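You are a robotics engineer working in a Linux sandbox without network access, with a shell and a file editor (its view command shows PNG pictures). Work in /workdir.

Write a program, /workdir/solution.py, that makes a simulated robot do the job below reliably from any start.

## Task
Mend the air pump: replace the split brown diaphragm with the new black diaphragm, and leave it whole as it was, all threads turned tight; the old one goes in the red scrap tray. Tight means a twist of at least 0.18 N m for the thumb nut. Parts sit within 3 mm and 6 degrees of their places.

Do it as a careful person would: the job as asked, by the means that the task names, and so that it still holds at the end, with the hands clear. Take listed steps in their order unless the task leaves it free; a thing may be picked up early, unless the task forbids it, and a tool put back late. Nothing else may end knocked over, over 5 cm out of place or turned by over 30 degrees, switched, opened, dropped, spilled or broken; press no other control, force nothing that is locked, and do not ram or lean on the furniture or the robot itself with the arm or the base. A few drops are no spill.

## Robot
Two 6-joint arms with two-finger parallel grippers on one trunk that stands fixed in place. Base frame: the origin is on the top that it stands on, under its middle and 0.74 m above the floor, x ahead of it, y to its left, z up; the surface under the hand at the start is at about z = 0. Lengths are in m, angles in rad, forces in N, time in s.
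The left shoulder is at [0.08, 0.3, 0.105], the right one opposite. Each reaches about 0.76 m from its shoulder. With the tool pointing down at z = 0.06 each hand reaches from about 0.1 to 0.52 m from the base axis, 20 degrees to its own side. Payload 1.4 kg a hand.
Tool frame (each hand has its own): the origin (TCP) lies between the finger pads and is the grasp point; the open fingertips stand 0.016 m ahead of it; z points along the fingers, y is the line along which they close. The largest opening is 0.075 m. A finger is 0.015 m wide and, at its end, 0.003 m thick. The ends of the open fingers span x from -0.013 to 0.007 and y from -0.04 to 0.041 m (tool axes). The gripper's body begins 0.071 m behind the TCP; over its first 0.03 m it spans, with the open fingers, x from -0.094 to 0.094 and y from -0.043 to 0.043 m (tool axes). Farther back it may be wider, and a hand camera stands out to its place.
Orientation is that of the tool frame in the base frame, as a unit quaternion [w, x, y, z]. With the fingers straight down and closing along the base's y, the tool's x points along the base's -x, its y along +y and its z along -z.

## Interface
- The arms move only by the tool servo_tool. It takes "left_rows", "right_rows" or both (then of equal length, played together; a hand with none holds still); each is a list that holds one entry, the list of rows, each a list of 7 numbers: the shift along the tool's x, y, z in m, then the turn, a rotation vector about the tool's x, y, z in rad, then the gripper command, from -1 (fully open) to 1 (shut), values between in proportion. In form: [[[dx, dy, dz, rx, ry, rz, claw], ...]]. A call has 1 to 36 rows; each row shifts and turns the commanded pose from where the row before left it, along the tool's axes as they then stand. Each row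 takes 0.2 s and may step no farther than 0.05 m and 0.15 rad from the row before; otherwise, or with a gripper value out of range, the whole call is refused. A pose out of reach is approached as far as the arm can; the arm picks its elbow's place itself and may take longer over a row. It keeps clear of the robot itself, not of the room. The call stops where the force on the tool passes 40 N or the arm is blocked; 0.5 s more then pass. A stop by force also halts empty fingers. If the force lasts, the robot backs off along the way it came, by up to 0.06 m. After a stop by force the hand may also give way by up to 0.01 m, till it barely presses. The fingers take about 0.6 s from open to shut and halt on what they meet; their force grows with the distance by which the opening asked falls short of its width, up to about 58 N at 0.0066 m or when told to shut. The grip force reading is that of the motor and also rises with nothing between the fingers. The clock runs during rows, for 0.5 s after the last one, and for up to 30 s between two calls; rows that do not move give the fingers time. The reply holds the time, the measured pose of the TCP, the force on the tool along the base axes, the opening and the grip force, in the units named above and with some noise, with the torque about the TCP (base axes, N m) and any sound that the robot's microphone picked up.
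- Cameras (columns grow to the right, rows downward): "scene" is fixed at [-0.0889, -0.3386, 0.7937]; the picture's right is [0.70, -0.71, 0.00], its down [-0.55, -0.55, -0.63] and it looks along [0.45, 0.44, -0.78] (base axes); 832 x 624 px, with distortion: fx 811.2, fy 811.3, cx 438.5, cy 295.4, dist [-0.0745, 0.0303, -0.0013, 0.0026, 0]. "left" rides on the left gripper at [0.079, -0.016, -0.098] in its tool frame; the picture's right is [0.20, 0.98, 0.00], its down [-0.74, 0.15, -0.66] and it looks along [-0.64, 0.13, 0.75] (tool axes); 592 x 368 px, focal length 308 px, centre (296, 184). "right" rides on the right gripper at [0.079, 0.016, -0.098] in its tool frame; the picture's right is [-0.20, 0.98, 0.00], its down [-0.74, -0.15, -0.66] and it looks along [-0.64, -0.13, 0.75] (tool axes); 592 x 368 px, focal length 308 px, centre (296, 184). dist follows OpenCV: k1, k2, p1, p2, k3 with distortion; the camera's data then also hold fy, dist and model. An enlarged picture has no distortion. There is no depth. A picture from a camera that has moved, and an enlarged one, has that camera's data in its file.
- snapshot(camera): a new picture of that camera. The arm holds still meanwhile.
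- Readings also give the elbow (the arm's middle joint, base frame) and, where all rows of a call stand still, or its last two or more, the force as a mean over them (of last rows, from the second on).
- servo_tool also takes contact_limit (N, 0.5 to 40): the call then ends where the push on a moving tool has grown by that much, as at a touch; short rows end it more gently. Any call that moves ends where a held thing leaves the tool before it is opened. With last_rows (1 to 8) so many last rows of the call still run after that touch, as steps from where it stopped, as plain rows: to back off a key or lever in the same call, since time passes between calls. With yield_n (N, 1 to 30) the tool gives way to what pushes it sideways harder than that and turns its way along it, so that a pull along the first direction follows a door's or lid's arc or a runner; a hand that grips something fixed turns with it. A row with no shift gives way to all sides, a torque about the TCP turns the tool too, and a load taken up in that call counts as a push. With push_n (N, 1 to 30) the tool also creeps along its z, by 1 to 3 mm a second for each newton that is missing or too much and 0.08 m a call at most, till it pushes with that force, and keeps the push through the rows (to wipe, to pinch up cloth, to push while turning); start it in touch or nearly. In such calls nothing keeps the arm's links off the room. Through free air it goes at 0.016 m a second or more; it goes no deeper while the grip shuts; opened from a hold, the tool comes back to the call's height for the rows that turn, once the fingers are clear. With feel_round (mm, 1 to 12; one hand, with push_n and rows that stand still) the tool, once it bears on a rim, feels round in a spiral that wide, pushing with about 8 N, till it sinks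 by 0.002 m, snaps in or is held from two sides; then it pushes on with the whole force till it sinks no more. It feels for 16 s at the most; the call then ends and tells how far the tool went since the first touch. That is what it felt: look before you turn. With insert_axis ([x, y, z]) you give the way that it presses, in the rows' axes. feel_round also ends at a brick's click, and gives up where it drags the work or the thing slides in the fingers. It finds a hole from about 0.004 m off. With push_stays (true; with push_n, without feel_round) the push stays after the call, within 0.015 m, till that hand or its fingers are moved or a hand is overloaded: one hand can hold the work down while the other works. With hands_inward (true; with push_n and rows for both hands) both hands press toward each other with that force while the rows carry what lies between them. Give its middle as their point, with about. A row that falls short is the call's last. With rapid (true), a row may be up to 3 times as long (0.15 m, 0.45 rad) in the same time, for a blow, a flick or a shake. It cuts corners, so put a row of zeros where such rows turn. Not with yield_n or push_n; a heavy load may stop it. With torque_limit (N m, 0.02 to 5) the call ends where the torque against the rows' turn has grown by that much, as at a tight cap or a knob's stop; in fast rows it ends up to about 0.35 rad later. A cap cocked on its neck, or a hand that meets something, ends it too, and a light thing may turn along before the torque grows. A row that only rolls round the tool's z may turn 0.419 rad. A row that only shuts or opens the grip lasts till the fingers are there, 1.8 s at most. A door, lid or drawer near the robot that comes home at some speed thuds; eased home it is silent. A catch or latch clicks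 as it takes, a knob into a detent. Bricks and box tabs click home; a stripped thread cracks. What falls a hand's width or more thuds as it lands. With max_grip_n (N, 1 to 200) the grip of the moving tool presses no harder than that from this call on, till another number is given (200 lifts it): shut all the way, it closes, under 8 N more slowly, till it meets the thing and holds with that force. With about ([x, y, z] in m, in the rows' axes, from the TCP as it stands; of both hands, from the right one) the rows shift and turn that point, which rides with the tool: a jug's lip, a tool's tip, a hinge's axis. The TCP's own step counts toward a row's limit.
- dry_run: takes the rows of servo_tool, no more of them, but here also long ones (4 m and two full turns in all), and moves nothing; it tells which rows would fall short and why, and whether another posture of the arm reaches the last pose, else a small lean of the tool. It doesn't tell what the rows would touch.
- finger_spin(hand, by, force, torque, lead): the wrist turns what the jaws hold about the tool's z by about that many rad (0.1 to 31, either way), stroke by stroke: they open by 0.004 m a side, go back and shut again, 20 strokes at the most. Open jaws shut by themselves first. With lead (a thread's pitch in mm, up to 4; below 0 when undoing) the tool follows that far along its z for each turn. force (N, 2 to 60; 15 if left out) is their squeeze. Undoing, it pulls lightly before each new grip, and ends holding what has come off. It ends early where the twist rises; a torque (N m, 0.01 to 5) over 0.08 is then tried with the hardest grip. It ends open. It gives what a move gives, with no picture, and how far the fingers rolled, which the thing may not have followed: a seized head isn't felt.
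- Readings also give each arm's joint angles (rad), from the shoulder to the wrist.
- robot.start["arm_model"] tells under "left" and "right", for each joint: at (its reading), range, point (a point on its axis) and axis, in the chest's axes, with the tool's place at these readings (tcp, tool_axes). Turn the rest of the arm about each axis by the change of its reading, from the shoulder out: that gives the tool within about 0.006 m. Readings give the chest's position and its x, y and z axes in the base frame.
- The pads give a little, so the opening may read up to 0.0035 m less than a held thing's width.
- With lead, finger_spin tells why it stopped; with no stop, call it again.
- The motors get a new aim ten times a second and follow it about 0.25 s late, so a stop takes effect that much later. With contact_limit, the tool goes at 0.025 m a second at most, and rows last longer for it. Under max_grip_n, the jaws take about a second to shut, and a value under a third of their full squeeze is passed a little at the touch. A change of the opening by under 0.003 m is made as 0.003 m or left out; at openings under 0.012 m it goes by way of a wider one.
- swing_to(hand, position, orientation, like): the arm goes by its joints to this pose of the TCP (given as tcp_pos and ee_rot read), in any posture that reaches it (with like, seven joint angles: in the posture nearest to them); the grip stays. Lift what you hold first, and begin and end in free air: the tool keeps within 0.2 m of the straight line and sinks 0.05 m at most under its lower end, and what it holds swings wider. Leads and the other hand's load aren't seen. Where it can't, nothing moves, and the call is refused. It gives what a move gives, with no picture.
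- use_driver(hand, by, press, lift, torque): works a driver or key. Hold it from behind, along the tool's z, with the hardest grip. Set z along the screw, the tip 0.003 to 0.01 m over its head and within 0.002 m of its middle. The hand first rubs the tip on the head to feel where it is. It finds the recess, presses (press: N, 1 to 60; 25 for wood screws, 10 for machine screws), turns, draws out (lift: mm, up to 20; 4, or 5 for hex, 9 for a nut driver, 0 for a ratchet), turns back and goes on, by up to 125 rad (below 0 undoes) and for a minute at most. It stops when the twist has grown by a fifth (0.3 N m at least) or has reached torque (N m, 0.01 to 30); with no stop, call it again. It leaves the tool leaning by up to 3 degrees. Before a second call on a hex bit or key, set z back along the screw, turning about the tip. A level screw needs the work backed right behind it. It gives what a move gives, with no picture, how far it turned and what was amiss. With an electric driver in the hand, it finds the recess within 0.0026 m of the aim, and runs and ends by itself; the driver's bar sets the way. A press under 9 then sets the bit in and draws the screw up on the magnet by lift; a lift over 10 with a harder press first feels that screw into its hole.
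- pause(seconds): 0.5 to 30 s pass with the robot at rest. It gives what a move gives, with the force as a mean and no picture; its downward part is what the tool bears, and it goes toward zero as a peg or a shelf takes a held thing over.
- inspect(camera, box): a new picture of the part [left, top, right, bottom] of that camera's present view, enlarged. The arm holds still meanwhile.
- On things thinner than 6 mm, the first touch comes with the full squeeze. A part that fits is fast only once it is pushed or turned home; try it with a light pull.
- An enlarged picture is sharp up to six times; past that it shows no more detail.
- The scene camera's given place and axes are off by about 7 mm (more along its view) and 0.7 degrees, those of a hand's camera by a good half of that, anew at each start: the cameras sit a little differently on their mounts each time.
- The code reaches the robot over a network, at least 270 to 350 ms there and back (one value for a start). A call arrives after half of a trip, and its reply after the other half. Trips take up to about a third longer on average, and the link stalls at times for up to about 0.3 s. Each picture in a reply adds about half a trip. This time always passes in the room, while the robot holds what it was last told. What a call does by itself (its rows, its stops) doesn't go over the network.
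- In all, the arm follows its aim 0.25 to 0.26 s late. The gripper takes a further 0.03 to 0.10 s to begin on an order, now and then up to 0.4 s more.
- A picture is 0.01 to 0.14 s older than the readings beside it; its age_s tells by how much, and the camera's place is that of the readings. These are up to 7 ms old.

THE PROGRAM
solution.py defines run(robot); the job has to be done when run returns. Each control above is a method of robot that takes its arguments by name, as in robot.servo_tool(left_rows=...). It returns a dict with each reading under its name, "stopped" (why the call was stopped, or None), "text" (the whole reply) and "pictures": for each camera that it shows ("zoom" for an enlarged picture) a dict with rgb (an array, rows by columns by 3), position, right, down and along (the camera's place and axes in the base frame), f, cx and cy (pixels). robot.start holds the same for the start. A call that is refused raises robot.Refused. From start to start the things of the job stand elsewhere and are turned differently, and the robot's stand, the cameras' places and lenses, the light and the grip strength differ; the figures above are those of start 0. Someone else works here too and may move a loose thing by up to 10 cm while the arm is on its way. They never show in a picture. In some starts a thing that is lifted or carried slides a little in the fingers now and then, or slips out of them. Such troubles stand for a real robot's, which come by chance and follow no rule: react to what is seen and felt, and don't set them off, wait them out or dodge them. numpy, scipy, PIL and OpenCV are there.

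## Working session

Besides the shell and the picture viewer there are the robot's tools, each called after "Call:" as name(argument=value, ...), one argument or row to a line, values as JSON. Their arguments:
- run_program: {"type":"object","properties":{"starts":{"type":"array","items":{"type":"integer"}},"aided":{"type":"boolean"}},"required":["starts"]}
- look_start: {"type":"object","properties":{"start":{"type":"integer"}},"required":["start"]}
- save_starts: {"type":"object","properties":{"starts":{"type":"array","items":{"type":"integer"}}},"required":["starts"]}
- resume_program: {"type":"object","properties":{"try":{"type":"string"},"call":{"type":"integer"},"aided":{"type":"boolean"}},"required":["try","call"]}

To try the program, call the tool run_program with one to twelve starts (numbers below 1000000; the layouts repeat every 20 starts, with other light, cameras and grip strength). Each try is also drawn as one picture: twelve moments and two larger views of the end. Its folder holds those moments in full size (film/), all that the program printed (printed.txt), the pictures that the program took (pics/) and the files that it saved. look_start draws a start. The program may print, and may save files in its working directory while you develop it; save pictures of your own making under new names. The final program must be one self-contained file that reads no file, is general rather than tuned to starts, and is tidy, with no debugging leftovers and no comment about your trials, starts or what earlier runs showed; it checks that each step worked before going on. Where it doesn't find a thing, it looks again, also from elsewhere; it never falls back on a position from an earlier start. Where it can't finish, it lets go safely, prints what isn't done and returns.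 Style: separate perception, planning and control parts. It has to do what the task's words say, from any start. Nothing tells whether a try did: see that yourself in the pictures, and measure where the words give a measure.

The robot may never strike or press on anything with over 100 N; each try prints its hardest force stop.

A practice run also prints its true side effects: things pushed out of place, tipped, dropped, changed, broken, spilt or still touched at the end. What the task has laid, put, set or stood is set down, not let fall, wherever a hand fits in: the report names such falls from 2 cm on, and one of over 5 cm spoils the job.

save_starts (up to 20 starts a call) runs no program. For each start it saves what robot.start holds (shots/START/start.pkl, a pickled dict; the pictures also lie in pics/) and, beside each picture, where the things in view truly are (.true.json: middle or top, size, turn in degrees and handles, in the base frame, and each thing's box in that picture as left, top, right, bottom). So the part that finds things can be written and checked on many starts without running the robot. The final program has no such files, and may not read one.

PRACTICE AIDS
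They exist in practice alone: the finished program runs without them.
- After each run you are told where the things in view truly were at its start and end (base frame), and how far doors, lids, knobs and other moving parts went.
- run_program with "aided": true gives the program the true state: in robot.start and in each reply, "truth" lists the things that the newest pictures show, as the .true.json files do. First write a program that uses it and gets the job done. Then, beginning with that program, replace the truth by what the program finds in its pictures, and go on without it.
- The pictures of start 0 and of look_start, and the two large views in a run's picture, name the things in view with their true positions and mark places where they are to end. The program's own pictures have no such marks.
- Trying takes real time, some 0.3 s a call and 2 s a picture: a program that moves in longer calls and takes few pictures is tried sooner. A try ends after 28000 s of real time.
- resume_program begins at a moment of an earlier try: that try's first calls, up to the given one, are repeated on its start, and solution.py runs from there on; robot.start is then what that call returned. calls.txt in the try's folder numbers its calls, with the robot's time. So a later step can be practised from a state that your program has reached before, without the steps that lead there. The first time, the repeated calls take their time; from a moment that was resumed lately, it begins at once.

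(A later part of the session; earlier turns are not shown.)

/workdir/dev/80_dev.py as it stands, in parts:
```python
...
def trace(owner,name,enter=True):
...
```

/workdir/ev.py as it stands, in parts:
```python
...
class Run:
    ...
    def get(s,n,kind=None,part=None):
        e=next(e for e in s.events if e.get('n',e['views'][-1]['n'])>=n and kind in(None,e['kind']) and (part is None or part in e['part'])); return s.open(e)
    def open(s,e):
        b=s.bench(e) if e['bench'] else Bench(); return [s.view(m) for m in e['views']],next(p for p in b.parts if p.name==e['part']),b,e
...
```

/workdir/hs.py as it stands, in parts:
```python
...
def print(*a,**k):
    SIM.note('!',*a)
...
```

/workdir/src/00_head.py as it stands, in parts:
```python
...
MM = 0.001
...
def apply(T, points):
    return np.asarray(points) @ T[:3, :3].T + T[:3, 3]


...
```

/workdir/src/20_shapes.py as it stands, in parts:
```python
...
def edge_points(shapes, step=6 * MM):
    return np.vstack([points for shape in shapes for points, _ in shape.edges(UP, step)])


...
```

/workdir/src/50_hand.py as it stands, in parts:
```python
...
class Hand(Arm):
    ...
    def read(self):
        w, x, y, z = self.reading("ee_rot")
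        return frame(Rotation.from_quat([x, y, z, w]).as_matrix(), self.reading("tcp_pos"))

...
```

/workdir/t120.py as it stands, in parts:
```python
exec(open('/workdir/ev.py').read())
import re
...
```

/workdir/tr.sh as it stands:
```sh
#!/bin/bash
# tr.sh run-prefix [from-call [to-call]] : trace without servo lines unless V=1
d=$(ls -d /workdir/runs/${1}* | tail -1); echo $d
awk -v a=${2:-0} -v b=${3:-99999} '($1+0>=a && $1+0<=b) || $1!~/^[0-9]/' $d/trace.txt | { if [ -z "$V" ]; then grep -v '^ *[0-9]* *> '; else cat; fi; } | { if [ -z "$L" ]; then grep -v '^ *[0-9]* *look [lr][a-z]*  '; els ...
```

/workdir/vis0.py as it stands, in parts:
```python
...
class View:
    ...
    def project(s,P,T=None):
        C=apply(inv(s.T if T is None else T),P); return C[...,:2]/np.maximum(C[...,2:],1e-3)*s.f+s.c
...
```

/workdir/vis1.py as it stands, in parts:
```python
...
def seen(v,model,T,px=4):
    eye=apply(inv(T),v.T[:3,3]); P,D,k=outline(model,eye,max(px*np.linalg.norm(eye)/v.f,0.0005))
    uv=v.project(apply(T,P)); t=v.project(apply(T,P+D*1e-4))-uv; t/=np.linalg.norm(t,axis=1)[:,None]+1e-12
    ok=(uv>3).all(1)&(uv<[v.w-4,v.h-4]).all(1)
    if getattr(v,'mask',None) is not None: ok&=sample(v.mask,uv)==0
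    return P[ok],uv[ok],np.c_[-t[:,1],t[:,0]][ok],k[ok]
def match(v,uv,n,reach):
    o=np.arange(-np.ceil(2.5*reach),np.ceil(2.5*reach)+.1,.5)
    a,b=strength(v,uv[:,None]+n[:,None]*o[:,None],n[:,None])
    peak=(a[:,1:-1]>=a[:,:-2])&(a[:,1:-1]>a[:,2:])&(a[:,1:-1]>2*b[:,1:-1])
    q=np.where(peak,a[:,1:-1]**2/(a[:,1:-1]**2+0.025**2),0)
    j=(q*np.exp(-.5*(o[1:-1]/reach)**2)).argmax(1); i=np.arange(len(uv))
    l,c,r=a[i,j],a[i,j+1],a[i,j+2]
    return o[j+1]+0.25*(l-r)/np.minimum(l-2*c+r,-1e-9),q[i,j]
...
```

```bash
cd /workdir; cat src/10_view.py src/22_board.py
```

```text
# ======================================================================================
# Perception: pictures, and the board's grid as a calibration plate
# ======================================================================================

BOARD_TOP = 9 * MM
BOARD_HALF = np.array([300, 145]) * MM
GRID_PITCH = 40 * MM
GRID_PHASE = np.array([0, 5]) * MM


def sample(image, uv):
    """Bilinear samples at pixel positions of any shape."""
    count = uv[..., 0].size
    table = np.zeros((-(-max(count, 1) // 512) * 512, 2), np.float32)
    table[:count] = uv.reshape(-1, 2)
    values = cv2.remap(image, table.reshape(-1, 512, 2), None, cv2.INTER_LINEAR, borderMode=cv2.BORDER_REPLICATE)
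    return values.reshape((len(table),) + image.shape[2:])[:count].reshape(uv.shape[:-1] + image.shape[2:])


def derivative(image, du, dv):
    return cv2.Sobel(image, cv2.CV_32F, du, dv, ksize=3) / (8 if du + dv == 1 else 4)


class View:
    """A picture from a hand's camera, with the camera's pose as given and as best known.

    `doubt` is the covariance of that pose, and `mount` the camera's pose in the frame of the tool.
    """

    def __init__(self, picture):
        self.f = float(picture["f"])
        self.centre = np.array([picture["cx"], picture["cy"]], float) - 0.5
        self.rgb = np.ascontiguousarray(picture["rgb"])
        self.size = np.array(self.rgb.shape[1::-1])
        u, _, vt = np.linalg.svd(np.array([picture["right"], picture["down"], picture["along"]], float).T)
        self.given = frame(u @ vt, picture["position"])
        self.pose, self.doubt, self.mount = self.given.copy(), None, None
        self.covered = np.zeros(self.rgb.shape[:2], np.uint8)
        self.gap, self.grey, self.matches = None, None, {}

    @property
    def tool(self):
        return self.pose @ inv(self.mount)

    @property
    def eye(self):
        return self.pose[:3, 3]

    def project(self, points):
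        local = apply(inv(self.pose), points)
        return np.clip(local[..., :2] / np.maximum(local[..., 2:], 1e-4) * self.f + self.centre, -2e4, 2e4)

    def rays(self, uv):
        uv = np.asarray(uv, float)
        return np.concatenate([(uv - self.centre) / self.f, np.ones(uv.shape[:-1] + (1,))], -1)

    def on_plane(self, uv, z, pose=None):
        pose = self.pose if pose is None else pose
        rays = self.rays(uv) @ pose[:3, :3].T
        return pose[:3, 3] + rays * (z - pose[2, 3]) / np.minimum(rays[..., 2:], -1e-3)

    def shows(self, uv, margin=3):
        inside = (uv > margin).all(-1) & (uv < self.size - 1 - margin).all(-1)
        return inside & (sample(self.covered, uv) == 0)

    def mask(self, clouds):
        """The pixels within the outline of any of these clouds of points."""
        mask = np.zeros(self.rgb.shape[:2], np.uint8)
        for cloud in clouds:
            ahead = cloud[apply(inv(self.pose), cloud)[:, 2] > 5 * MM]
            if len(ahead):
                cv2.fillConvexPoly(mask, cv2.convexHull(np.round(self.project(ahead)).astype(np.int32)), 1)
        return mask

    @cached_property
    def tones(self):
        """Brightness, red over green and blue over green, as logarithms."""
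        log = np.log(cv2.GaussianBlur(self.rgb.astype(np.float32), (0, 0), 0.8) + 3)
        return np.dstack([log.mean(2), log[..., 0] - log[..., 1], log[..., 2] - log[..., 1]])

    def balance(self, board, fallback):
        """Takes the board's grey as the measure for colours, and returns it."""
        spots = np.mgrid[-1:1:70j, -1:1:35j].reshape(2, -1).T * (BOARD_HALF - 0.01)
        spots = apply(board, np.c_[spots, np.full(len(spots), BOARD_TOP)])
        uv = self.project(spots)
        tones = sample(self.tones, uv[self.shows(uv)])
        self.grey = fallback
        if len(tones) > 150:
            light = tones[tones[:, 0] >= np.median(tones[:, 0])]
            tint = np.median(light[:, 1:], axis=0)
            greys = tones[norm(tones[:, 1:] - tint, axis=1) < 0.08]
            if len(greys) > 0.3 * len(tones):
                self.grey = np.r_[np.percentile(greys[:, 0], 60), tint].astype(np.float32)
        return self.grey

    def match(self, colour):
        """From 0 to 1, how well each pixel has a colour, which is given as the ranges of its tones over the grey."""
        if colour not in self.matches:
            low, high = np.array(colour, np.float32).T + self.grey
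            within = np.minimum(self.tones - low, high - self.tones) / np.float32([0.2, 0.06, 0.06])
            self.matches[colour] = np.clip(within.min(2) + 0.5, 0, 1)
        return self.matches[colour]

    @cached_property
    def gradients(self):
        colour = cv2.GaussianBlur(self.rgb.astype(np.float32), (0, 0), 0.9) + 14
        features = np.dstack([np.sqrt(colour.mean(2)) / 7, 1.5 * np.log(colour[..., 0] / colour[..., 1]),
                              1.5 * np.log(colour[..., 2] / colour[..., 1])])
        return derivative(features, 1, 0), derivative(features, 0, 1)

    def grain(self, blur):
        """Where sharp edges run: the cosine and sine of twice their normals' angle, smeared over so many pixels."""
        du, dv = self.gradients
        field = np.dstack([(du * du - dv * dv).sum(2), 2 * (du * dv).sum(2)])
        field /= (du * du + dv * dv).sum(2, keepdims=True) + 0.03 ** 2
        return blur * (cv2.GaussianBlur(field, (0, 0), blur) - cv2.GaussianBlur(field, (0, 0), 2.5 * blur))


def line_filter(angle, width=1.1, length=3.5):
    """Answers to a thin dark line whose normal has this angle."""
    v, u = np.mgrid[-8:9, -8:9]
    across, along = (u * np.cos(angle) + v * np.sin(angle)) / width, (v * np.cos(angle) - u * np.sin(angle)) / length
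    bell = np.exp(-(across ** 2 + along ** 2) / 2)
    kernel = bell * (across ** 2 - (bell * across ** 2).sum() / bell.sum())
    return (kernel / norm(kernel)).astype(np.float32)


def thin_lines(view):
    """Points on thin dark lines over grey ground that stand out from the grain, and the lines' normals."""
    rgb = view.rgb.astype(np.float32)
    grey, angles = rgb.mean(2), np.arange(12) * np.pi / 12
    answers = np.array([cv2.filter2D(grey, -1, line_filter(angle)) for angle in angles])
    strength = answers.max(0)
    crosswise = np.take_along_axis(answers, (answers.argmax(0)[None] + 6) % 12, 0)[0]
    grain = cv2.medianBlur(np.clip(np.abs(crosswise) * 20, 0, 255).astype(np.uint8), 25) / 20 + 0.25
    rows, columns = np.nonzero((strength > 4.5 * grain) & (strength > 3 * np.abs(crosswise)) & (view.covered == 0))
    angle = np.angle(np.exp(2j * angles) @ np.maximum(answers[:, rows, columns], 0) ** 2) / 2
    points, normals = np.c_[columns, rows].astype(float), np.c_[np.cos(angle), np.sin(angle)]
    left, middle, right = (sample(strength, points + k * normals) for k in (-1, 0, 1))
    keep = (middle >= left) & (middle > right)
    offsets = 0.5 * (left - right)[keep] / (left - 2 * middle + right)[keep]
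    points, normals = points[keep] + offsets[:, None] * normals[keep], normals[keep]

    along = np.arange(-4, 5, 2)[:, None, None] * normals[:, ::-1] * [-1, 1]
    before, middle, after = (sample(grey, points + along + 3 * k * normals).mean(0) for k in (-1, 0, 1))
    depth = np.minimum(before, after) - middle
    colour = sample(cv2.GaussianBlur(rgb, (0, 0), 2), points)
    keep = ((depth > 0.25 * np.abs(before - after)) & (depth < 0.3 * middle) & view.shows(points, 5)
            & (np.ptp(colour, axis=1) < 0.33 * (colour.max(1) + 5)) & (middle > 30))
    return points[keep], normals[keep]


class GridFit:
    """Finds a camera's pose in the board's frame from the grid lines in its picture."""

    def __init__(self, view, guess, doubt):
        self.view, self.guess, self.doubt, self.prior = view, guess, doubt, inv(doubt)
        points, normals = thin_lines(view)
        ground = view.on_plane(points, BOARD_TOP, guess)
        keep = (np.abs(ground[:, :2]) < BOARD_HALF + 0.01 + 3 * np.sqrt(doubt[0, 0])).all(1)
        keep &= norm(ground - guess[:3, 3], axis=1) < max(0.5, 2 * guess[2, 3])
        self.rays, self.normals, self.index = view.rays(points[keep]), normals[keep], np.arange(keep.sum())

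    def slants(self, R, family=None):
        """How far each point's direction is from that of the grid lines of the nearer family, and that family."""
        directions = [R[k, :2] - self.rays[:, :2] * R[k, 2] for k in (1, 0)]
        slants = np.array([(d * self.normals).sum(1) / norm(d, axis=1) for d in directions]).T
        family = np.abs(slants).argmin(1) if family is None else family
        return slants[self.index, family], family

    def slopes(self, R, family):
        rays = self.rays @ R.T
        return rays[self.index, family] / -np.minimum(rays[:, 2], -1e-3)

    def orientation(self):
        """The camera's turn from the lines' directions alone."""
        R = self.guess[:3, :3]
        for scale in (0.2, 0.15, 0.1, 0.07, 0.05, 0.04):
            error, family = self.slants(R)
            J = np.array([self.slants(rot(1e-4 * axis) @ R, family)[0] - error for axis in np.eye(3)]).T / 1e-4
            weighted = J.T / (1 + (error / scale) ** 2) ** 2
            R = rot(-np.linalg.solve(weighted @ J + 0.5 * np.eye(3), weighted @ error)) @ R
        return R

    def placed(self, R, pivot):
        """The camera, so turned about the pivot, shifted to agree with the lines' spacing and phase."""
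        near = apply(self.guess, pivot) - R @ pivot
        slant, family = self.slants(R)
        slopes = self.slopes(R, family)
        heights = near[2] - BOARD_TOP + np.linspace(-3, 3, 31) * min(np.sqrt(self.doubt[2, 2]), 8 * MM)
        waves = np.array([np.exp(2j * np.pi * heights[:, None] * slopes[(family == k) & (np.abs(slant) < 0.15)]
                                 / GRID_PITCH).sum(1) for k in (0, 1)])
        best = np.abs(waves).sum(0).argmax()
        xy = GRID_PHASE - np.angle(waves[:, best]) / (2 * np.pi) * GRID_PITCH
        return frame(R, np.r_[xy + GRID_PITCH * np.round((near[:2] - xy) / GRID_PITCH), heights[best] + BOARD_TOP])

    def misses(self, T, family, lines):
        planes = np.zeros((len(lines), 3))
        planes[self.index, family], planes[:, 2] = T[2, 3] - BOARD_TOP, lines - T[:2, 3][family]
        planes = planes @ T[:3, :3]
        return (planes * self.rays).sum(1) / norm(planes[:, :2], axis=1) * self.view.f

    def refine(self, T):
        """A score, the pose, the information that the lines hold on it, and how many points of each family fit."""
        for scale in (8, 6, 4, 3, 2, 1.5, 1, 0.7, 0.5):
            slant, family = self.slants(T[:3, :3])
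            place = T[:2, 3][family] + self.slopes(T[:3, :3], family) * (T[2, 3] - BOARD_TOP)
            lines = GRID_PHASE[family] + GRID_PITCH * np.round((place - GRID_PHASE[family]) / GRID_PITCH)
            error = self.misses(T, family, lines)
            J = np.array([self.misses(nudged(T, 1e-5 * step), family, lines) - error for step in np.eye(6)]).T / 1e-5
            weights = 1 / (1 + (error / scale) ** 2 + (slant / 0.12) ** 4) ** 2
            weighted = J.T * weights / (4 * max(scale, 1) ** 2)
            off, information = difference(T, self.guess), weighted @ J
            T = nudged(T, np.linalg.solve(information + self.prior, self.prior @ off - weighted @ error))
        counts = np.bincount(family[(np.abs(error) < 0.8) & (np.abs(slant) < 0.15)], minlength=2)
        return weights.sum() - off @ self.prior @ off, T, information, counts


def register(view, board):
    """Sets the view's pose and doubt from the grid; returns whether that was made out."""
    spin, pivot = np.kron(np.eye(2), board[:3, :3]), inv(view.mount)[:3, 3]
    grid = GridFit(view, inv(board) @ view.pose, spin.T @ view.doubt @ spin)
    if len(grid.index) < 80:
        return False
    starts = grid.guess, grid.placed(grid.guess[:3, :3], pivot), grid.placed(grid.orientation(), pivot)
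    _, T, information, counts = max((grid.refine(start) for start in starts), key=lambda result: result[0])
    off = difference(grid.guess, T)
    if counts.min() < 40 or counts.sum() < 0.4 * len(grid.index) or off @ grid.prior @ off > 60:
        return False
    view.pose, view.doubt = board @ T, spin @ inv(information + 0.01 * grid.prior) @ spin.T
    return True


# ======================================================================================
# Perception: the board
# ======================================================================================

BOARD = [Box((-300, -145, 0), (300, 145, 9))]
BOARD_YAW = -90 * DEG  # its long side faces the robot, more or less


def beyond_rim(board, point):
    return norm(np.maximum(np.abs(apply(inv(board), point)[:2]) - BOARD_HALF, 0))


def rim_score(view, board):
    """The length of rim along which the board, at this pose, is seen to be greyer than the table."""
    step, score = 5 * MM, 0.0
    for axis, side in product((0, 1), (-1, 1)):
        outward, run = np.eye(3)[axis] * side, np.arange(-BOARD_HALF[1 - axis], BOARD_HALF[1 - axis], step)
        rim = outward * BOARD_HALF[axis] + run[:, None] * np.eye(3)[1 - axis] + UP * BOARD_TOP
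        inner, outer = view.project(apply(board, [rim - 7 * MM * outward, rim + 12 * MM * outward]))
        shown = view.shows(inner) & view.shows(outer) & (norm(apply(board, rim) - view.eye, axis=1) < 0.55)
        greyer = (sample(view.tones, inner) - sample(view.tones, outer)) @ [0, -1, 1]
        score += step * np.clip(greyer[shown] / 0.2 - 0.3, -0.3, 0.7).sum()
    return score


def find_board(view):
    """Registers a view to the grid under it, and returns the board's pose if its rim tells which squares these are."""
    grid = flat(*view.on_plane(view.centre, BOARD_TOP)[:2], 0, BOARD_YAW)
    view.doubt = view.doubt + np.diag([GRID_PITCH / 2] * 2 + [0] * 3 + [0.06]) ** 2
    if register(view, grid):
        boards = [grid @ flat(x * GRID_PITCH, y * GRID_PITCH) for x in range(-12, 13) for y in range(-6, 7)]
        scores = np.array([rim_score(view, board) for board in boards])
        second, first = scores.argsort()[-2:]
        if scores[first] > max(scores[second] + 0.04, 0.12):
            return boards[first]
    return None
```

```bash
cd /workdir; L=1 V=1 ./tr.sh 072_start132 300 345 | grep -v leads | head -90
```

```text
/workdir/runs/072_start132
 300 look right [441.1 -120. 60.3] [91.9 0.9 0.] innov [-1.5 0.6 0.4 0.2 -0.2 0.]
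 300 confirm cover L0.89 S0.99 n158 v0.75 (440.6,-119.5,9.0) y-87.9 t0.0 d [-1.8 0.5 0.3]
 300 === STEP 8 take off the lever | real 713s cpu 63s sim 544s
 300 look_inside 
 301 > r 18r [325.8 -273.9 120.4] F [1. 0.1 0.4] Mz 0.0 gap 71.6 
 302 look right [335.9 -264. 121.4] [0.1 -0.1 0.1] innov [-0.4 0.7 0.1 -0.1 0.1 0.2]
 303 > r 25r [371.2 -301.2 120.6] F [4.9 0.2 2.] Mz 0.01 gap 71.6 
 304 look right [381.4 -293.7 122.6] [119.6 -0.1 -0.2] innov [-1.2 -0.2 0.3 -0.2 0.1 -0.1]
 304 confirm pump L0.82 S0.70 n760 v0.93 (366.7,-265.5,9.0) y-59.0 t0.0 d [-0. 0. -0.]
 304 seated lever L0.91 S0.81 n283 [0.1 -0.2 0.4 0. 3.9 -0.]
 304 park lever
 305 > dry every row is in reach
 305 plan lever -> transfer right c1.6 reach c0.2 (365.0,-263.1,47.4) y-59.0 t3.9 tool[-59. 3.9 0.] 
 305 pick lever transfer right c1.6 reach c0.2 (365.0,-263.1,47.4) y-59.0 t3.9 tool[-59. 3.9 0.]
 305 approach right lever (373.4,-277.0,64.3) y121.0 t176.1
 306 > r 1r [371. -301. 120.3] F [-0.5 -0.3 0.] Mz 0.02 gap 36.2 
 307 > r 33r [359. -287.6 114.2] F [-0.5 0.5 -0.6] Mz 0.0 gap 33.2 
 308 look right [371. -276.3 114.1] [-58.4 3.6 -0.1] innov [-0.6 -0. 0.1 -0.1 -0.1 0.2]
 308 confirm pump L0.80 S0.77 n300 v0.45 (366.9,-265.5,9.0) y-58.9 t0.0 d [0.2 0. 0.1]
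 308 seated lever L0.99 S0.85 n133 [-0.1 -0.2 0.3 -0.1 4.7 -0.1]
 309 > r 3r [361. -288.8 87.4] F [-4.8 1.9 -0.5] Mz -0.03 gap 33.2 
 310 look right [373. -277. 86.6] [-59.1 4.6 -0.1] innov [-1.6 0.3 -0.8 -0.1 0.2 0.1]
 310 confirm pump L0.82 S0.78 n319 v0.45 (366.8,-265.5,9.0) y-58.9 t0.0 d [-0. -0. -0.]
 310 seated lever L0.99 S0.87 n167 [-0.1 -0.2 -0.3 -0.1 5.5 -0.2]
 311 > r 2r [360.6 -289.4 64.] F [1.7 -0.3 1.4] Mz -0.01 gap 33.2 
 312 look right [372.7 -277.8 63.7] [-59.3 5.2 -0.4] innov [-1.4 -0. 0.1 -0. 0.2 -0.]
 312 confirm pump L0.81 S0.76 n327 v0.41 (366.8,-265.4,9.0) y-58.9 t0.0 d [-0.1 0. 0.]
 312 seated lever L0.99 S0.87 n199 [-0.1 -0.1 0.2 -0.3 4.6 0.]
 313 > r 1r max_grip_n=20 [360.4 -289.3 62.3] F [0.1 0.1 -0.1] Mz -0.03 gap 17.6 
 314 look right [372.8 -277.4 61.9] [-59.4 5.8 -0.2] innov [-1.1 0.1 0.2 -0.1 0. 0.]
 315 > r 6r [359.7 -288.7 95.6] F [-3.7 1.4 -2.5] Mz -0.05 gap 17.6 
 316 look right [372.7 -278. 96.6] [-59.4 5.8 -0.4] innov [0. -0.9 1.6 0. -0.1 -0.2] load [-0.2 -1.6 35.1]
 316 held lever gap17.6 [15.5 -0.2 16.2] L0.69 S0.90 n127 [-0.2 0.2 -0.5 0.2] | slip L0.74 S0.86 n119 [-0.4 0. 0.3 1.5]
 316 reach_for right -> reach c1.4 (451.7,-419.8,9.0) y91.8 t0.0 tool[91.5 1.1 0.4] 
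 316 set_down right reach c1.4 (451.7,-419.8,9.0) y91.8 t0.0 tool[91.5 1.1 0.4] 0.025
 317 > r 34r [435.7 -418. 50.2] F [-2. 0.7 -0.7] Mz 0.01 gap 17.6 
 318 look right [450.9 -403.4 51.] [91.5 0.9 0.3] innov [-0.8 1.3 -0.9 -0.1 0. -0.] load [178.1 -7. -11.4]
 318 held lever gap17.6 [15.5 -0.2 16.2] L0.94 S0.89 n127 [-0.2 0. -0. 0.2] | slip L0.95 S0.90 n125 [-0.5 0. 0.4 0.]
 319 > r 2r [435.3 -418.4 29.] F [-0.2 0.7 1.] Mz 0.01 gap 17.6 
 320 > r 2r [435.1 -419.6 24.1] F [4.7 -0.8 3.1] Mz 0.08 gap 17.6 
 321 > r 1r [432.3 -418.9 24.3] F [-0.7 -0.3 3.1] Mz -0.02 gap 33.6 
 322 > r 3r [434.5 -419.1 46.8] F [-0.1 -0.1 -0.7] Mz -0.01 gap 33.6 
 323 > r 1r [432.1 -419.3 54.8] F [3.3 -0.1 -1.1] Mz 0.0 gap 33.6 
 324 look right [447.3 -405.1 56.1] [91.3 1.5 0.6] innov [-1.3 -0.2 -0.7 -0. 0.1 -0.]
 324 confirm lever L0.94 S0.89 n161 v1.00 (451.1,-420.1,9.0) y91.4 t0.0 d [-0.6 -0.3 -0.4]
 324 === STEP 9 put the old diaphragm in the scrap tray | real 774s cpu 72s sim 600s
 324 pull_off 
 325 > r 24r [212.1 -458.4 179.9] F [0. -0.4 -0.5] Mz 0.0 gap 33.6 
 326 > l 1r [279. 296.4 174.4] F [0.1 0.3 0.] Mz -0.01 gap 43.6 
 327 > r 1r [211.9 -458.5 179.9] F [-0.1 0.4 -0.2] Mz 0.01 gap 43.6 
 328 > dry every row is in reach
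 328 fits_both hold left [-33. 18. 22.] [21.9 10. -41.] transfer right c0.5 reach c0.0 (360.6,-255.1,31.0) y-118.9 t0.0 tool[-118.9 10. 0.] -> True 
 328 hold_down hold left [-33. 18. 22.] [21.9 10. -41.]
 329 > l 1r max_grip_n=10 [279. 296.8 174.5] F [-0.7 -0.9 0.4] Mz 0.01 gap 0.0 
 330 > l 19r [378.9 -215.8 94.8] F [0.3 -1.1 0.9] Mz -0.01 gap 0.0 
 331 look left [343.2 -211.7 95.4] [22.6 8. -42.5] innov [-21.3 4.9 -4.6 -0.4 -1.9 0.7]
 331 confirm pump L0.15 S0.06 n39 v0.99 BAD (365.8,-264.9,9.0) y-58.9 t0.0 d [-1. 0.6 -0.]
 331 !!! Trouble: the pump is not to be seen where it was.
 331 === STEP 10 find the pump | real 802s cpu 78s sim 623s
 331 make_safe 
 332 > l 2r [379.4 -215.9 105.4] F [-1.5 2.5 -1.1] Mz -0.01 gap 0.0 
 333 > l 19r [279.7 296.8 165.1] F [0.5 -0.5 0.6] Mz 0.03 gap 0.0 
 334 > r 24r [339.9 -301. 118.4] F [-0.9 -0.2 -1.4] Mz 0.0 gap 43.6 
 335 look right [349.7 -292.8 120.7] [59.5 0.2 -0.1] innov [-1.1 -0.2 0.4 0. -0. -0.1]
 336 > r 17r [327.7 -265. 121.6] F [2.6 -1.5 0.3] Mz 0.04 gap 43.6 
 337 look right [337.6 -255.6 122.3] [-14.4 -0.2 0.3] innov [-0.8 0. 0.1 -0.1 0.1 0.1]
 338 > r 21r [385.3 -340.5 118.8] F [-1.9 0.5 -0.4] Mz -0.01 gap 43.6 
 339 look right [396.4 -328.8 121.2] [74.7 0.3 0.2] innov [-1.2 1.2 0.4 -0.1 0.1 -0.]
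 340 > r 17r [362.5 -313.7 120.2] F [-0.9 0.6 -1.] Mz 0.03 gap 43.6 
 341 look right [373.6 -302.2 121.4] [0.6 -0.1 0.3] innov [-1.1 -0.2 0.1 0.3 -0.1 0.3]
 341 examine pump [371. -268. 9.]
 342 > r 13r [346.4 -303.3 118.] F [1.9 -0.3 0.8] Mz 0.03 gap 43.6 
 343 look right [356.2 -294.7 119.7] [59.3 0.3 0.2] innov [-1.2 -0.2 -0.3 0. 0.2 -0.3]
 345 > r 17r [330.2 -269.7 120.5] F [0.5 0.9 0.] Mz -0.05 gap 43.6 
```

```bash
cd /workdir; ls dev; cat dev/trace.py 2>/dev/null | head -150; cat ld.py; cat ev.py; ls runs/072_start132* | head -20
```

```text
80_dev.py
drop.py
e.py
e1.py
e10.py
e11.py
e12.py
e13.py
e14.py
e15.py
e16.py
e17.py
e18.py
e19.py
e2.py
e20.py
e21.py
e3.py
e4.py
e5.py
e6.py
e60.py
e7.py
e8.py
e9.py
full.py
old_80_dev.txt
old_hand.txt
r.py
x1.py
x2.py
# helpers: world from a checkpoint
import sys; sys.argv=['x']
exec(open('/workdir/hs.py').read())
import copyreg
class Counting: pass
def load(path):
    class U(pickle.Unpickler):
        def persistent_load(s,n): return None if n=='ROBOT' else globals()[n]
    return U(open(path,'rb')).load()
def revive(run,step):
    n,old=load(f'/workdir/runs/{run}/step{step}.ck'); sim,job=world(int(run.split('start')[1])%20)
    for a,b in zip(job.bench.parts,old.bench.parts): a.pose,a.sits,a.seat,a.lost,a.astray=b.pose,b.sits,b.seat,b.lost,b.astray
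    job.bench.board=old.bench.board
    for h,g in zip(job.hands,old.hands):
        h.calibrated=True; h.error=g.error; h.base=g.base; h.mount=g.mount; h.claw=g.claw
        for k,v in g.reply.items():
            if k.startswith(g.side): sim.state[k]=v
        if g is old.current: job.current=h
    for h in job.hands: h.reply=dict(sim.state)
    return sim,job
import os; os.environ['OMP_NUM_THREADS']='1'
import glob,pickle,json,sys,time
_cwd=os.getcwd(); os.makedirs('/tmp/ev',exist_ok=True); os.chdir('/tmp/ev')
exec(open('/workdir/off.py').read()); os.chdir(_cwd)
globals().update(RAW)
OLDORDER=['thumb nut 1','thumb nut 2','cover','lever','old diaphragm','new diaphragm','scrap tray','pump']
class Run:
    def __init__(s,prefix):
        s.dir=sorted(glob.glob(f'/workdir/runs/{prefix}*'))[-1]; s.events=[]
        with open(s.dir+'/events.pkl','rb') as f:
            while True:
                try: s.events.append(pickle.load(f))
                except EOFError: break
        s.pics=[]
        for j in sorted(glob.glob(s.dir+'/pics/*.json')):
            if j.endswith('true.json'): continue
            d=json.load(open(j)); s.pics.append((j[:-4]+'png',d))
        s.key=np.array([np.r_[d['position'],np.array(d['along'])*.1,d['f']*1e-4] for _,d in s.pics])
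        s.calls=[l.split()[-1] for l in open(s.dir+'/calls.txt')]
    def file(s,m):
        k=np.r_[m['given'][:3,3],m['given'][:3,2]*.1,m['f']*1e-4]; d=norm(s.key-k,axis=1); c=np.nonzero(d<d.min()+2e-6)[0]
        if len(c)>1:
            idx=sum(x in('snapshot','inspect') for x in s.calls[:m['n']])+2; c=[c[np.abs(c-idx).argmin()]]
        return s.pics[c[0]]
    def view(s,m):
        f,d=s.file(m); d=dict(d,rgb=cv2.imread(f)[:,:,::-1]); v=View(d); v.pose=m['pose'].copy(); v.grey=m['grey']; v.covered=cv2.imdecode(m['covered'],0); v.n=m['n']; v.file=f
        v.mount=m['mount'] if 'mount' in m else np.eye(4) if m['tool'] is None else inv(m['tool'])@v.pose
        return v
    def bench(s,e):
        b=Bench(); b.board=e['bench']['board']; ps_=e['bench']['parts']
        if not isinstance(ps_,dict): ps_=dict(zip(OLDORDER,ps_))
        for p in b.parts: p.__dict__.update(ps_[p.name])
        return b
    def get(s,n,kind=None,part=None):
        e=next(e for e in s.events if e.get('n',e['views'][-1]['n'])>=n and kind in(None,e['kind']) and (part is None or part in e['part'])); return s.open(e)
    def open(s,e):
        b=s.bench(e) if e['bench'] else Bench(); return [s.view(m) for m in e['views']],next(p for p in b.parts if p.name==e['part']),b,e
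def label(im,t): cv2.putText(im,t,(4,16),0,.55,(0,0,0),3); cv2.putText(im,t,(4,16),0,.55,(255,255,255),1); return im
def gim(a,sc=1): return cv2.resize(cv2.cvtColor(np.clip(a*255,0,255).astype(np.uint8),cv2.COLOR_GRAY2BGR),None,fx=sc,fy=sc)
TN={'new diaphragm':'new black diaphragm','old diaphragm':'split brown diaphragm','cover':'air pump cover','lever':'magnet arm','pump':'air pump chassis','scrap tray':'red scrap tray'}
def crop(im,c,h=100):
    x,y=np.array(c).astype(int); x=np.clip(x,-h,im.shape[1]+h); y=np.clip(y,-h,im.shape[0]+h); im=cv2.copyMakeBorder(im,h*3,h*3,h*3,h*3,0); return im[y+2*h:y+4*h,x+2*h:x+4*h].copy()
ROBOT=None
calls.txt
events.pkl
film
film.png
pics
printed.txt
solution.py
step0.ck
step1.ck
step10.ck
step11.ck
step12.ck
step13.ck
step14.ck
step15.ck
step16.ck
step17.ck
step18.ck
step19.ck
step2.ck
```

```bash
cd /workdir; L=1 ./tr.sh 072_start132 0 420 | grep -v leads | grep -E 'look left|STEP|!!!|calibrat' | head -50; python3 - <<'E'
exec(open('/workdir/ev.py').read())
r=Run('072_start132')
for n in (331,):
    views,part,b,e=r.get(n)
    v=views[0]; print(v.file, e['kind'])
    im=v.rgb[:,:,::-1].copy(); im=cv2.resize(im,None,fx=2,fy=2)
    for p in v.project(apply(b.pump.pose,edge_points(b.pump.shapes))): cv2.circle(im,(int(p[0]*2),int(p[1]*2)),1,(0,255,0),-1)
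    for x in np.arange(-280,281,40):
        for y in np.arange(-115,146,40):
            p=v.project(apply(b.board,np.array([x,y,9])*MM)); cv2.circle(im,(int(p[0]*2),int(p[1]*2)),3,(0,0,255),-1)
    cv2.imwrite('/workdir/v/a.png',im)
E
```

```text
   0 === STEP 0 find the board with the left hand | real 0s cpu 1s sim 0s
   9 === STEP 1 find the board with the right hand | real 13s cpu 1s sim 11s
  20 === STEP 2 find the pump | real 28s cpu 3s sim 29s
  28 === STEP 3 find the scrap tray | real 63s cpu 11s sim 45s
  34 === STEP 4 find the new diaphragm | real 93s cpu 15s sim 61s
  46 === STEP 5 take off the thumb nut 1 | real 169s cpu 30s sim 98s
 162 === STEP 6 take off the thumb nut 2 | real 418s cpu 45s sim 304s
 278 === STEP 7 take off the cover | real 673s cpu 59s sim 508s
 300 === STEP 8 take off the lever | real 713s cpu 63s sim 544s
 324 === STEP 9 put the old diaphragm in the scrap tray | real 774s cpu 72s sim 600s
 331 look left [343.2 -211.7 95.4] [22.6 8. -42.5] innov [-21.3 4.9 -4.6 -0.4 -1.9 0.7]
 331 !!! Trouble: the pump is not to be seen where it was.
 331 === STEP 10 find the pump | real 802s cpu 78s sim 623s
 347 === STEP 11 put the old diaphragm in the scrap tray | real 863s cpu 90s sim 670s
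 354 look left [361.5 -215.9 97.3] [21.1 9.7 -41.4] innov [-1.3 0.3 -0.3 0. -0.4 -0.]
 354 !!! Trouble: the pump is not to be seen where it was.
 354 === STEP 12 find the pump | real 890s cpu 96s sim 694s
 370 === STEP 13 put the old diaphragm in the scrap tray | real 958s cpu 109s sim 742s
 377 look left [363.5 -216.2 98.] [21.3 10.2 -41.2] innov [0.5 0.7 -0.2 -0.1 -0.1 0.1]
 377 !!! Trouble: the pump is not to be seen where it was.
 377 === STEP 14 find the pump | real 985s cpu 115s sim 765s
 393 === STEP 15 put the old diaphragm in the scrap tray | real 1041s cpu 126s sim 811s
 400 look left [362.3 -215.8 97.6] [21.2 9.9 -41.2] innov [0.5 1.3 -0. 0. -0. 0.1]
 400 !!! Trouble: the pump is not to be seen where it was.
 400 === STEP 16 find the pump | real 1065s cpu 133s sim 834s
 416 === STEP 17 put the old diaphragm in the scrap tray | real 1115s cpu 144s sim 881s
/workdir/runs/072_start132/pics/376_left.png confirm
```

View /workdir/v/a.png

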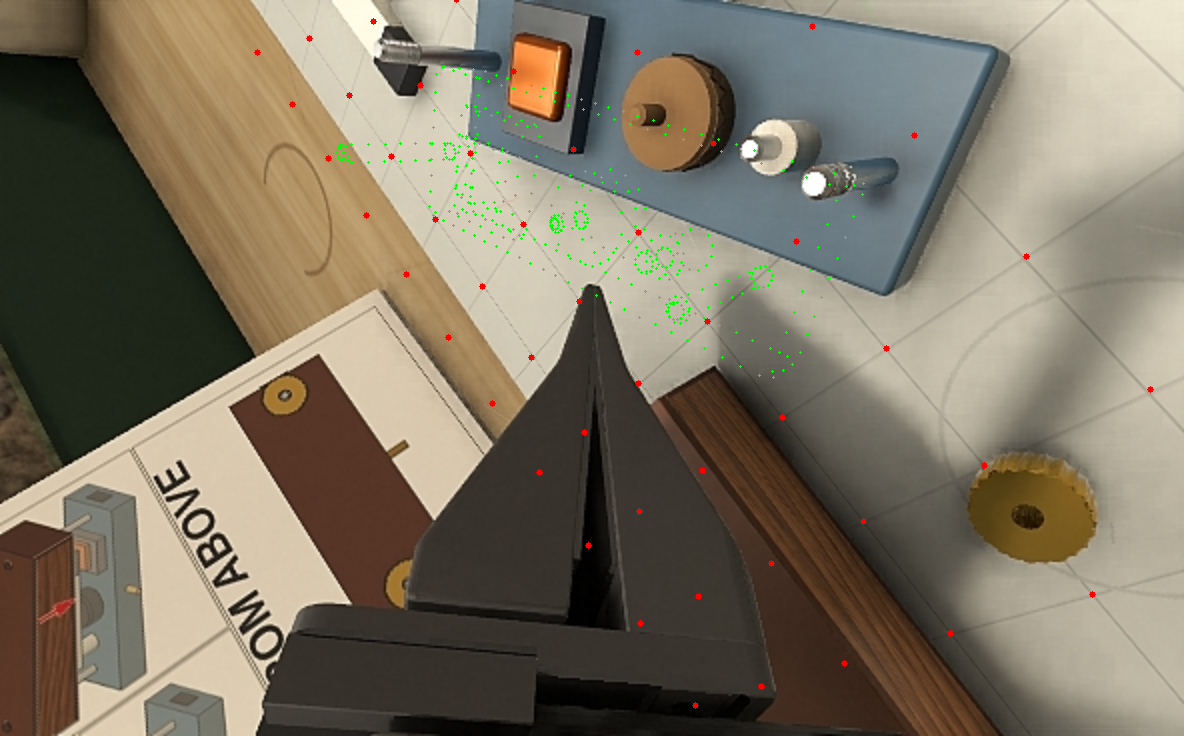

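```bash
cd /workdir; cat > t160.py <<'E'
import glob,re,numpy as np
rows=[]
for d in sorted(glob.glob('runs/0[567]*_start*')):
    try: t=open(d+'/trace.txt').read().splitlines()
    except: continue
    if int(d.split('/')[1][:3]) not in (55,56,60,61,72): continue
    prev=''; seen={'left':0,'right':0}
    for l in t:
        m=re.match(r'\s*(\d+)\s+look (\w+)\s+\[(.*?)\]\s+\[(.*?)\] innov \[(.*?)\]',l)
        if m:
            iv=np.array(m[5].split(),float); seen[m[2]]+=1
            if np.abs(iv[:2]).max()>7: print(d[5:],m[1],m[2],seen[m[2]],np.array(m[3].split(),float).round(),np.array(m[4].split(),float).round(),iv,prev[:30])
        elif re.match(r'\s*\d+\s+(hold_down|approach|examine|set_down|line_up|look_inside|=== STEP)',l): prev=' '.join(l.split()[1:])
E
python3 t160.py
```

```text
055_start42 23 left 1 [282.  71. 117.] [ 0. -1.  0.] [-8.5 -1.5 -3.8  0.4 -0.4  0.1] examine pump [321. 72. 9.]
055_start49 339 right 3 [350. 120. 100.] [156.   7. -30.] [-9.4  1.  -1.7  0.1  0.3  0.3] hold_down hold right [ 12. -13
055_start50 34 left 1 [324. 339. 124.] [-45.  -1.   0.] [12.2  1.5  1.1 -0.1 -0.4  0.1] examine new diaphragm [368. 28
055_start52 342 left 1 [ 387. -211.   90.] [ 23.   7. -42.] [17.3  5.3 -5.2  0.  -2.7  0.8] hold_down hold left [-33. 18. 
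055_start56 39 left 1 [236. 230. 126.] [30.  0. -1.] [10.1  4.3  1.8 -0.3  0.1  0.1] examine new diaphragm [239. 28
056_start62 37 left 1 [291.  95. 118.] [ 0. -0.  0.] [-7.6 -2.1 -3.7  0.4 -0.3  0.1] examine pump [331. 96. 9.]
056_start69 343 right 3 [350. 117.  98.] [156.   7. -30.] [-9.8 -0.5 -1.7  0.2  0.4  0.3] hold_down hold right [ 12. -13
060_start82 33 left 1 [284.  81. 117.] [ 0. -1.  0.] [-9.  -1.2 -4.   0.4 -0.2  0.1] examine pump [323. 84. 9.]
060_start89 334 right 3 [353. 119. 100.] [156.   7. -30.] [-7.9  0.8 -0.7  0.2  0.3  0.4] hold_down hold right [ 12. -13
061_start102 36 left 1 [291.  93. 119.] [-0. -1.  0.] [-7.6 -1.5 -3.5  0.4 -0.5  0.2] examine pump [328. 92. 9.]
061_start92 323 left 1 [ 384. -210.   96.] [ 23.   7. -42.] [18.2  5.8 -4.   0.2 -2.5  0.9] hold_down hold left [-33. 18. 
061_start96 35 left 1 [232. 217. 122.] [30.  0. -1.] [ 8.9  5.   1.2 -0.3  0.2  0.2] examine new diaphragm [239. 27
061_start99 335 left 1 [ 343. -188.   92.] [-24. -18. -51.] [13.7  3.5 -4.2  0.1 -1.9  0.7] hold_down hold left [12. 13. 2
072_start132 331 left 1 [ 343. -212.   95.] [ 23.   8. -42.] [-21.3   4.9  -4.6  -0.4  -1.9   0.7] hold_down hold left [-33. 18. 
072_start136 33 left 1 [227. 205. 122.] [30. -0. -1.] [7.2 4.9 1.1 0.  0.1 0.1] examine new diaphragm [237. 27
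072_start139 337 left 1 [ 343. -188.   97.] [-24. -18. -51.] [13.7  3.9 -3.5  0.1 -2.   0.7] hold_down hold left [12. 13. 2
072_start142 23 left 1 [288.  75. 118.] [-0. -0.  0.] [-8.5 -1.9 -4.5  0.5 -0.2  0.2] examine pump [328. 74. 9.]
```

```bash
cd /workdir; cat src/45_plan.py | sed -n 1,260p
```

```text
# ======================================================================================
# Planning: where the hands look from, take the parts and put them
# ======================================================================================

PLAY = 16 * MM  # how much wider than a part the fingers open
HEADINGS = np.arange(24) * 15 * DEG
STANDS = (0, 0), (0.06, 0), (0.13, 0), (0, 0.1), (0, -0.1), (0.06, 0.15), (0.06, -0.15)
SIGHT = np.dstack([*np.mgrid[-0.8:0.8:7j, -0.55:0.25:5j], np.ones((7, 5))]).reshape(-1, 3)


def rest_pose(arm, board):
    """Drawn in, and swung outward as long as that keeps the hand near the board."""
    poses = [flat(*arm.base, azimuth * DEG * np.sign(arm.base[1])) @ pointing_down([0.22, 0, 0.175], 0, 22 * DEG)
             for azimuth in (45, 30, 15, 0)]
    return next((pose for pose in poses if board is not None and abs((inv(board) @ pose)[0, 3]) < 0.52), poses[-1])


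def survey_poses(arm):
    """Poses from which the hand's camera looks over the top before the robot, to one side and the other."""
    return [flat(*arm.base, -azimuth * DEG * np.sign(arm.base[1])) @ pointing_down([0.25, 0, 0.13], 0)
            for azimuth in (30, 0, 55, 15, 75)]


def outlook(arm, tool, board):
    """The share of the hand's picture that the board fills."""
    camera = inv(board) @ tool @ arm.mount
    rays = SIGHT @ camera[:3, :3].T
    ground = camera[:3, 3] + rays * camera[2, 3] / np.maximum(-rays[:, 2:], 1e-3)
    return (np.abs(ground[:, :2]) < BOARD_HALF).all(1).mean()


def awkwardness(arm, tool, board):
    """Grows as the hand leans, as it sees less of the grid, and near poses at which things have gone wrong."""
    mishaps = sum(np.exp(-np.sum((difference(tool, pose) / np.repeat([0.1, 0.6], 3)) ** 2)) for pose in arm.mishaps)
    return np.arccos(np.clip(-tool[2, 2], -1, 1)) / (20 * DEG) + 3 * max(0, 0.7 - outlook(arm, tool, board)) + mishaps


def in_sight(arm, body, tool, points):
    """The share of the points that the hand's camera has well within its picture, past the fingers and their load."""
    eye = arm.mount[:3, 3]
    rays = apply(inv(tool), points) - eye
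    x, y, z = (rays @ arm.mount[:3, :3]).T
    return ((np.abs(x) < 0.85 * z) & (np.abs(y) < 0.55 * z) & (hits(eye, rays, body.shapes[1:]) > 1)).mean()


def beside(arm, body, tool, points, obstacles):
    """The pose near this one from which the hand's camera sees most of the points."""
    shifts = product((-0.05, 0, 0.05, 0.1), (-0.12, -0.085, 0.085, 0.12))
    tools = [lifted(arm, body, tool @ flat(*shift), CRUISE) for shift in shifts]
    tools = [pose for pose in tools if pose is not None and headroom(body, pose, obstacles) > 5 * MM]
    return max(tools, default=tool,
               key=lambda pose: in_sight(arm, body, pose, points) - 2 * norm(difference(pose, tool)[:3]))


def vantages(arm, body, point, board, obstacles, back):
    """The best pose from which the hand's camera sees a point, and the best one that looks from another side."""
    options, patch = [], point + Cylinder.spokes(HEADINGS[::6]) * 0.015
    shapes = [shape for obstacle in obstacles for shape in obstacle.shapes]
    for heading, (farther, aside) in product(HEADINGS, STANDS):
        tool = pointing_down(point - rot(UP * heading) @ [back + farther, aside, 0], heading)
        tool = lifted(arm, body, tool, CRUISE + 0.01) if 0.13 < norm((tool[:3, 3] - arm.base)[:2]) < 0.6 else None
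        if tool is not None and in_sight(arm, body, tool, patch) == 1:
            eye = (tool @ arm.mount)[:3, 3]
            hidden = (hits(eye, patch - eye, shapes) < 1).mean()
            options.append((awkwardness(arm, tool, board) + 12 * np.hypot(farther, aside) + 2 * hidden, tool))
    tools, sides = [], []
    for _, tool in sorted(options, key=lambda option: option[0]):
        side = unit(((tool @ arm.mount)[:3, 3] - point)[:2])
        if len(tools) < 2 and all(side @ other < 0.5 for other in sides) and headroom(body, tool, obstacles) > 10 * MM:
            tools, sides = tools + [tool], sides + [side]
    return tools


def grasp_of(pinch, lean, heading=0.0):
    """A part's pose in the frame of a tool that pinches it at a point without the fingertips passing its underside."""
    beyond = 7 * MM
    if abs(lean) < 60 * DEG:
        beyond = min(beyond, (pinch[2] - 2 * MM - 4 * MM * abs(np.sin(lean))) / np.cos(lean))
    return inv(pointing_down(pinch, heading, lean) @ flat(z=beyond - FINGERTIP))


def is_upright(pose):
    return tilt_of(pose) < 10 * DEG


def roll_of(up):
    """The degrees, in right angles, by which a long part is rolled about its length if this way in it points up."""
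    return 90 * round(np.arctan2(up[1], up[2]) / (90 * DEG))


def grasps_of(part, pose, pinch):
    if not is_upright(pose) and not part.period:
        leans = tilt_of(pose) + np.array([-50, -43, -35, -30, -20, -8, 0, 12, 25, 30, 35, 41, 48]) * DEG
        return [flat(yaw=roll * DEG) @ grasp_of(pinch, sign * lean) for sign in (1, -1) for lean in leans
                for roll in ((0, -25, 25) if lean > 155 * DEG else (0,))]
    leans, lying = (0, 6, -6, 12, -12, 19, -19, 27, -27) + (-34, 36, 45) * (pinch != part.kind.pinch), np.eye(4)
    if roll := roll_of(pose[2]):
        lying = part.resting(roll * DEG)
        pinch = apply(lying, part.kind.pinch) * [0, 1, 2] + [pinch[0], 0, -3 * MM]
    return [grasp_of(pinch, lean * DEG, heading) @ lying for lean in leans
            for heading in ((0, np.pi) if part.period else (0,))]


def spins(part, pose):
    """The poses that are as good as this one; a tilted round part is taken with the fingers closing level."""
    if part.period:
        return [pose]
    level = np.arctan2(pose[2, 1], pose[2, 0])
    return [pose @ flat(yaw=yaw) for yaw in (HEADINGS if abs(pose[2, 2]) > 0.985 else (level, level + np.pi))]


@dataclass
class Goal:
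    """Poses of a part, with costs, and how far above them it comes straight down; `suits` may rule some out."""
    options: list
    rise: float = 0.025
    suits: object = None


@dataclass
class Reach:
    """A hand's pose at a part's pose."""
    cost: float
    pose: np.ndarray
    tool: np.ndarray


def choose(arm, part, grasp, goal, board, obstacles, slack=0.0):
    """The best of a goal's poses that the hand can come down to with this grasp, or to within `slack` above it."""
    body, best = gripper(arm.side, int(min(part.kind.width + PLAY, OPEN) / MM)), None
    reaches = [Reach(cost, pose, pose @ inv(grasp)) for cost, pose in goal.options]
    reaches = [reach for reach in reaches if reach.tool[2, 2] < -0.2 and norm(reach.tool[:3, 3] - arm.base) < 0.62]
    for reach in reaches:
        reach.cost += awkwardness(arm, reach.tool, board)
    for reach in sorted(reaches, key=lambda reach: reach.cost):
        if best and reach.cost > best.cost:
            break
        room = arm.room(raised(reach.tool, goal.rise))
        room = min(room, arm.room(reach.tool)) if room > 0 else room
        reach.cost += 8 * max(0, 0.15 - room)
        if room > 0 and (not best or reach.cost < best.cost):
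            heights = slack, goal.rise / 2, goal.rise
            clear = all(headroom(body, raised(reach.tool, dz), obstacles) > 0 for dz in heights)
            if clear and (not goal.suits or goal.suits(reach.pose)):
                best = reach
    return best


def pick_rise(part):
    return 0.03 if part.sits is None else max(0.03, part.kind.rise)


def any_spin(part, pose, rise=0.04):
    return Goal([(0, spun) for spun in spins(part, pose)], rise)


def seat_goal(bench, part):
    return any_spin(part, bench.pump.pose @ part.seat, part.kind.rise)


def tray_goal(bench, part):
    spots = [(np.hypot(x, y) / 20, bench.tray.pose @ flat(x * MM, y * MM, 7 * MM))
             for x, y in product((-12, 0, 12), repeat=2)]
    return Goal([(cost, pose) for cost, spot in spots for pose in spins(part, spot)], 0.03)


def parking_cost(bench, part, pose, things):
    """How badly a place suits a part that is to wait there; infinite if it is off the board or close to something."""
    footprint = apply(pose, part.kind.footprint)
    gap = things.query(footprint[:, :2])[0].min()
    rim = (BOARD_HALF - np.abs(apply(inv(bench.board), footprint)[:, :2])).min()
    if gap < 0.02 or rim < 0.005:
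        return np.inf
    apart = norm(pose[:2, 3] - bench.pump.pose[:2, 3])
    return 60 * max(0, 0.05 - gap) + 30 * max(0, 0.03 - rim) + 15 * max(0, 0.15 - apart) + apart


def parking_goal(bench, part, users):
    """Free places on the board that these arms reach well; the strip that both reach is left for handing over."""
    things, options = cKDTree(edge_points(bench.others(part))[:, :2]), []
    spots = apply(bench.board, list(product(np.linspace(-0.27, 0.27, 19), np.linspace(-0.11, 0.11, 9), [BOARD_TOP])))
    for spot in spots[bench.levels(spots, part) < BOARD_TOP + 1 * MM]:
        spans = [norm(spot - arm.base) for arm in users]
        if max(spans) < 0.52 and min(spans) > 0.16:
            extra = 12 * max(0, max(spans) - 0.3) + 8 * max(0, 0.14 - abs(spot[1]))
            poses = [flat(*spot, yaw) for yaw in HEADINGS[::2] + yaw_of(bench.board)]
            costs = [parking_cost(bench, part, pose, things) for pose in (poses[:6] if part.period else poses[:1])]
            options += [(costs[k % len(costs)] + extra, pose) for k, pose in enumerate(poses)]
    return Goal(sorted((option for option in options if option[0] < np.inf), key=lambda option: option[0])[:240])


def relay_goal(bench, part, arms, onward, obstacles):
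    """Parking places that both arms reach, and from which one of them can bring a part onward to a goal."""
    grasps = [(arm, grasp) for arm in arms for grasp in grasps_of(part, np.eye(4), part.kind.pinch)
              if choose(arm, part, grasp, onward, bench.board, obstacles)]

    def can_be_taken(pose):
        return any(choose(arm, part, grasp, any_spin(part, pose), bench.board, obstacles) for arm, grasp in grasps)

    return replace(parking_goal(bench, part, arms), suits=can_be_taken)


def rolling_goal(parking, part, grasp):
    """Parking places; a long part that is held from its side or underside is rolled till it tips onto its next face."""
    tilts = {0: [0], 90: [38], -90: [-38]}.get(roll_of(-grasp[2]), [112, -112])
    poses = [raised(part.resting(tilt * DEG), PLAY / 2) for tilt in tilts]
    return Goal([(cost, spot @ pose) for cost, spot in parking.options for pose in poses]) if any(tilts) else parking


def righting_goal(parking, part, arm, grasp, board, obstacles):
    """Parking places, with a round part turned so far upright that it settles on its base.

    If the hand cannot lean that far with this grasp, the part is laid where it can be taken square to its axis.
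    """
    def can_be_taken(pose):
        grasps = (grasp_of(part.kind.pinch, side * (tilt_of(pose) - LEANS[-side])) for side in LEANS)
        return any(choose(arm, part, square, any_spin(part, pose), board, obstacles) for square in grasps)

    def lying(tilt):
        pose = part.resting(np.sign(lean) * tilt)
        return [(cost + tilt / (6 * DEG), spot @ pose) for cost, spot in parking.options[:120]]

    lean = np.arctan2(grasp[2, 0], -grasp[2, 2])
    tilts = np.unique(np.maximum(abs(lean) - LEANS[1 if lean > 0 else -1] * np.array([1, 0.87, 0.7, 0.4, 0]), 0))
    if tilts[0] > part.kind.tipping:
        return Goal(lying(max(tilts[0], part.kind.fallen)), suits=can_be_taken)
    return Goal([option for tilt in tilts[tilts <= part.kind.tipping] for option in lying(tilt)])


@dataclass
class Transfer:
    cost: float
    arm: Arm
    grasp: np.ndarray
    pick: Reach


def plan_transfers(arms, part, pinch, goal_for, bench, obstacles, current):
    """The hands and grasps that serve for taking a part and bringing it to its goal, the best first."""
    poses, transfers = spins(part, bench.pose_of(part)), []
    places = {arm: Goal([(0.4 * (arm is not current), pose) for pose in poses], pick_rise(part)) for arm in arms}
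    picks = [(arm, grasp, choose(arm, part, grasp, places[arm], bench.board, obstacles))
             for arm in arms for grasp in grasps_of(part, poses[0], pinch)]
    for arm, grasp, pick in sorted((entry for entry in picks if entry[2]), key=lambda entry: entry[2].cost):
        while transfers and transfers[0].cost < pick.cost:
            yield transfers.pop(0)
        if place := choose(arm, part, grasp, goal_for(arm, grasp), bench.board, obstacles):
            insort(transfers, Transfer(pick.cost + place.cost, arm, grasp, pick), key=lambda plan: plan.cost)
    yield from transfers
```

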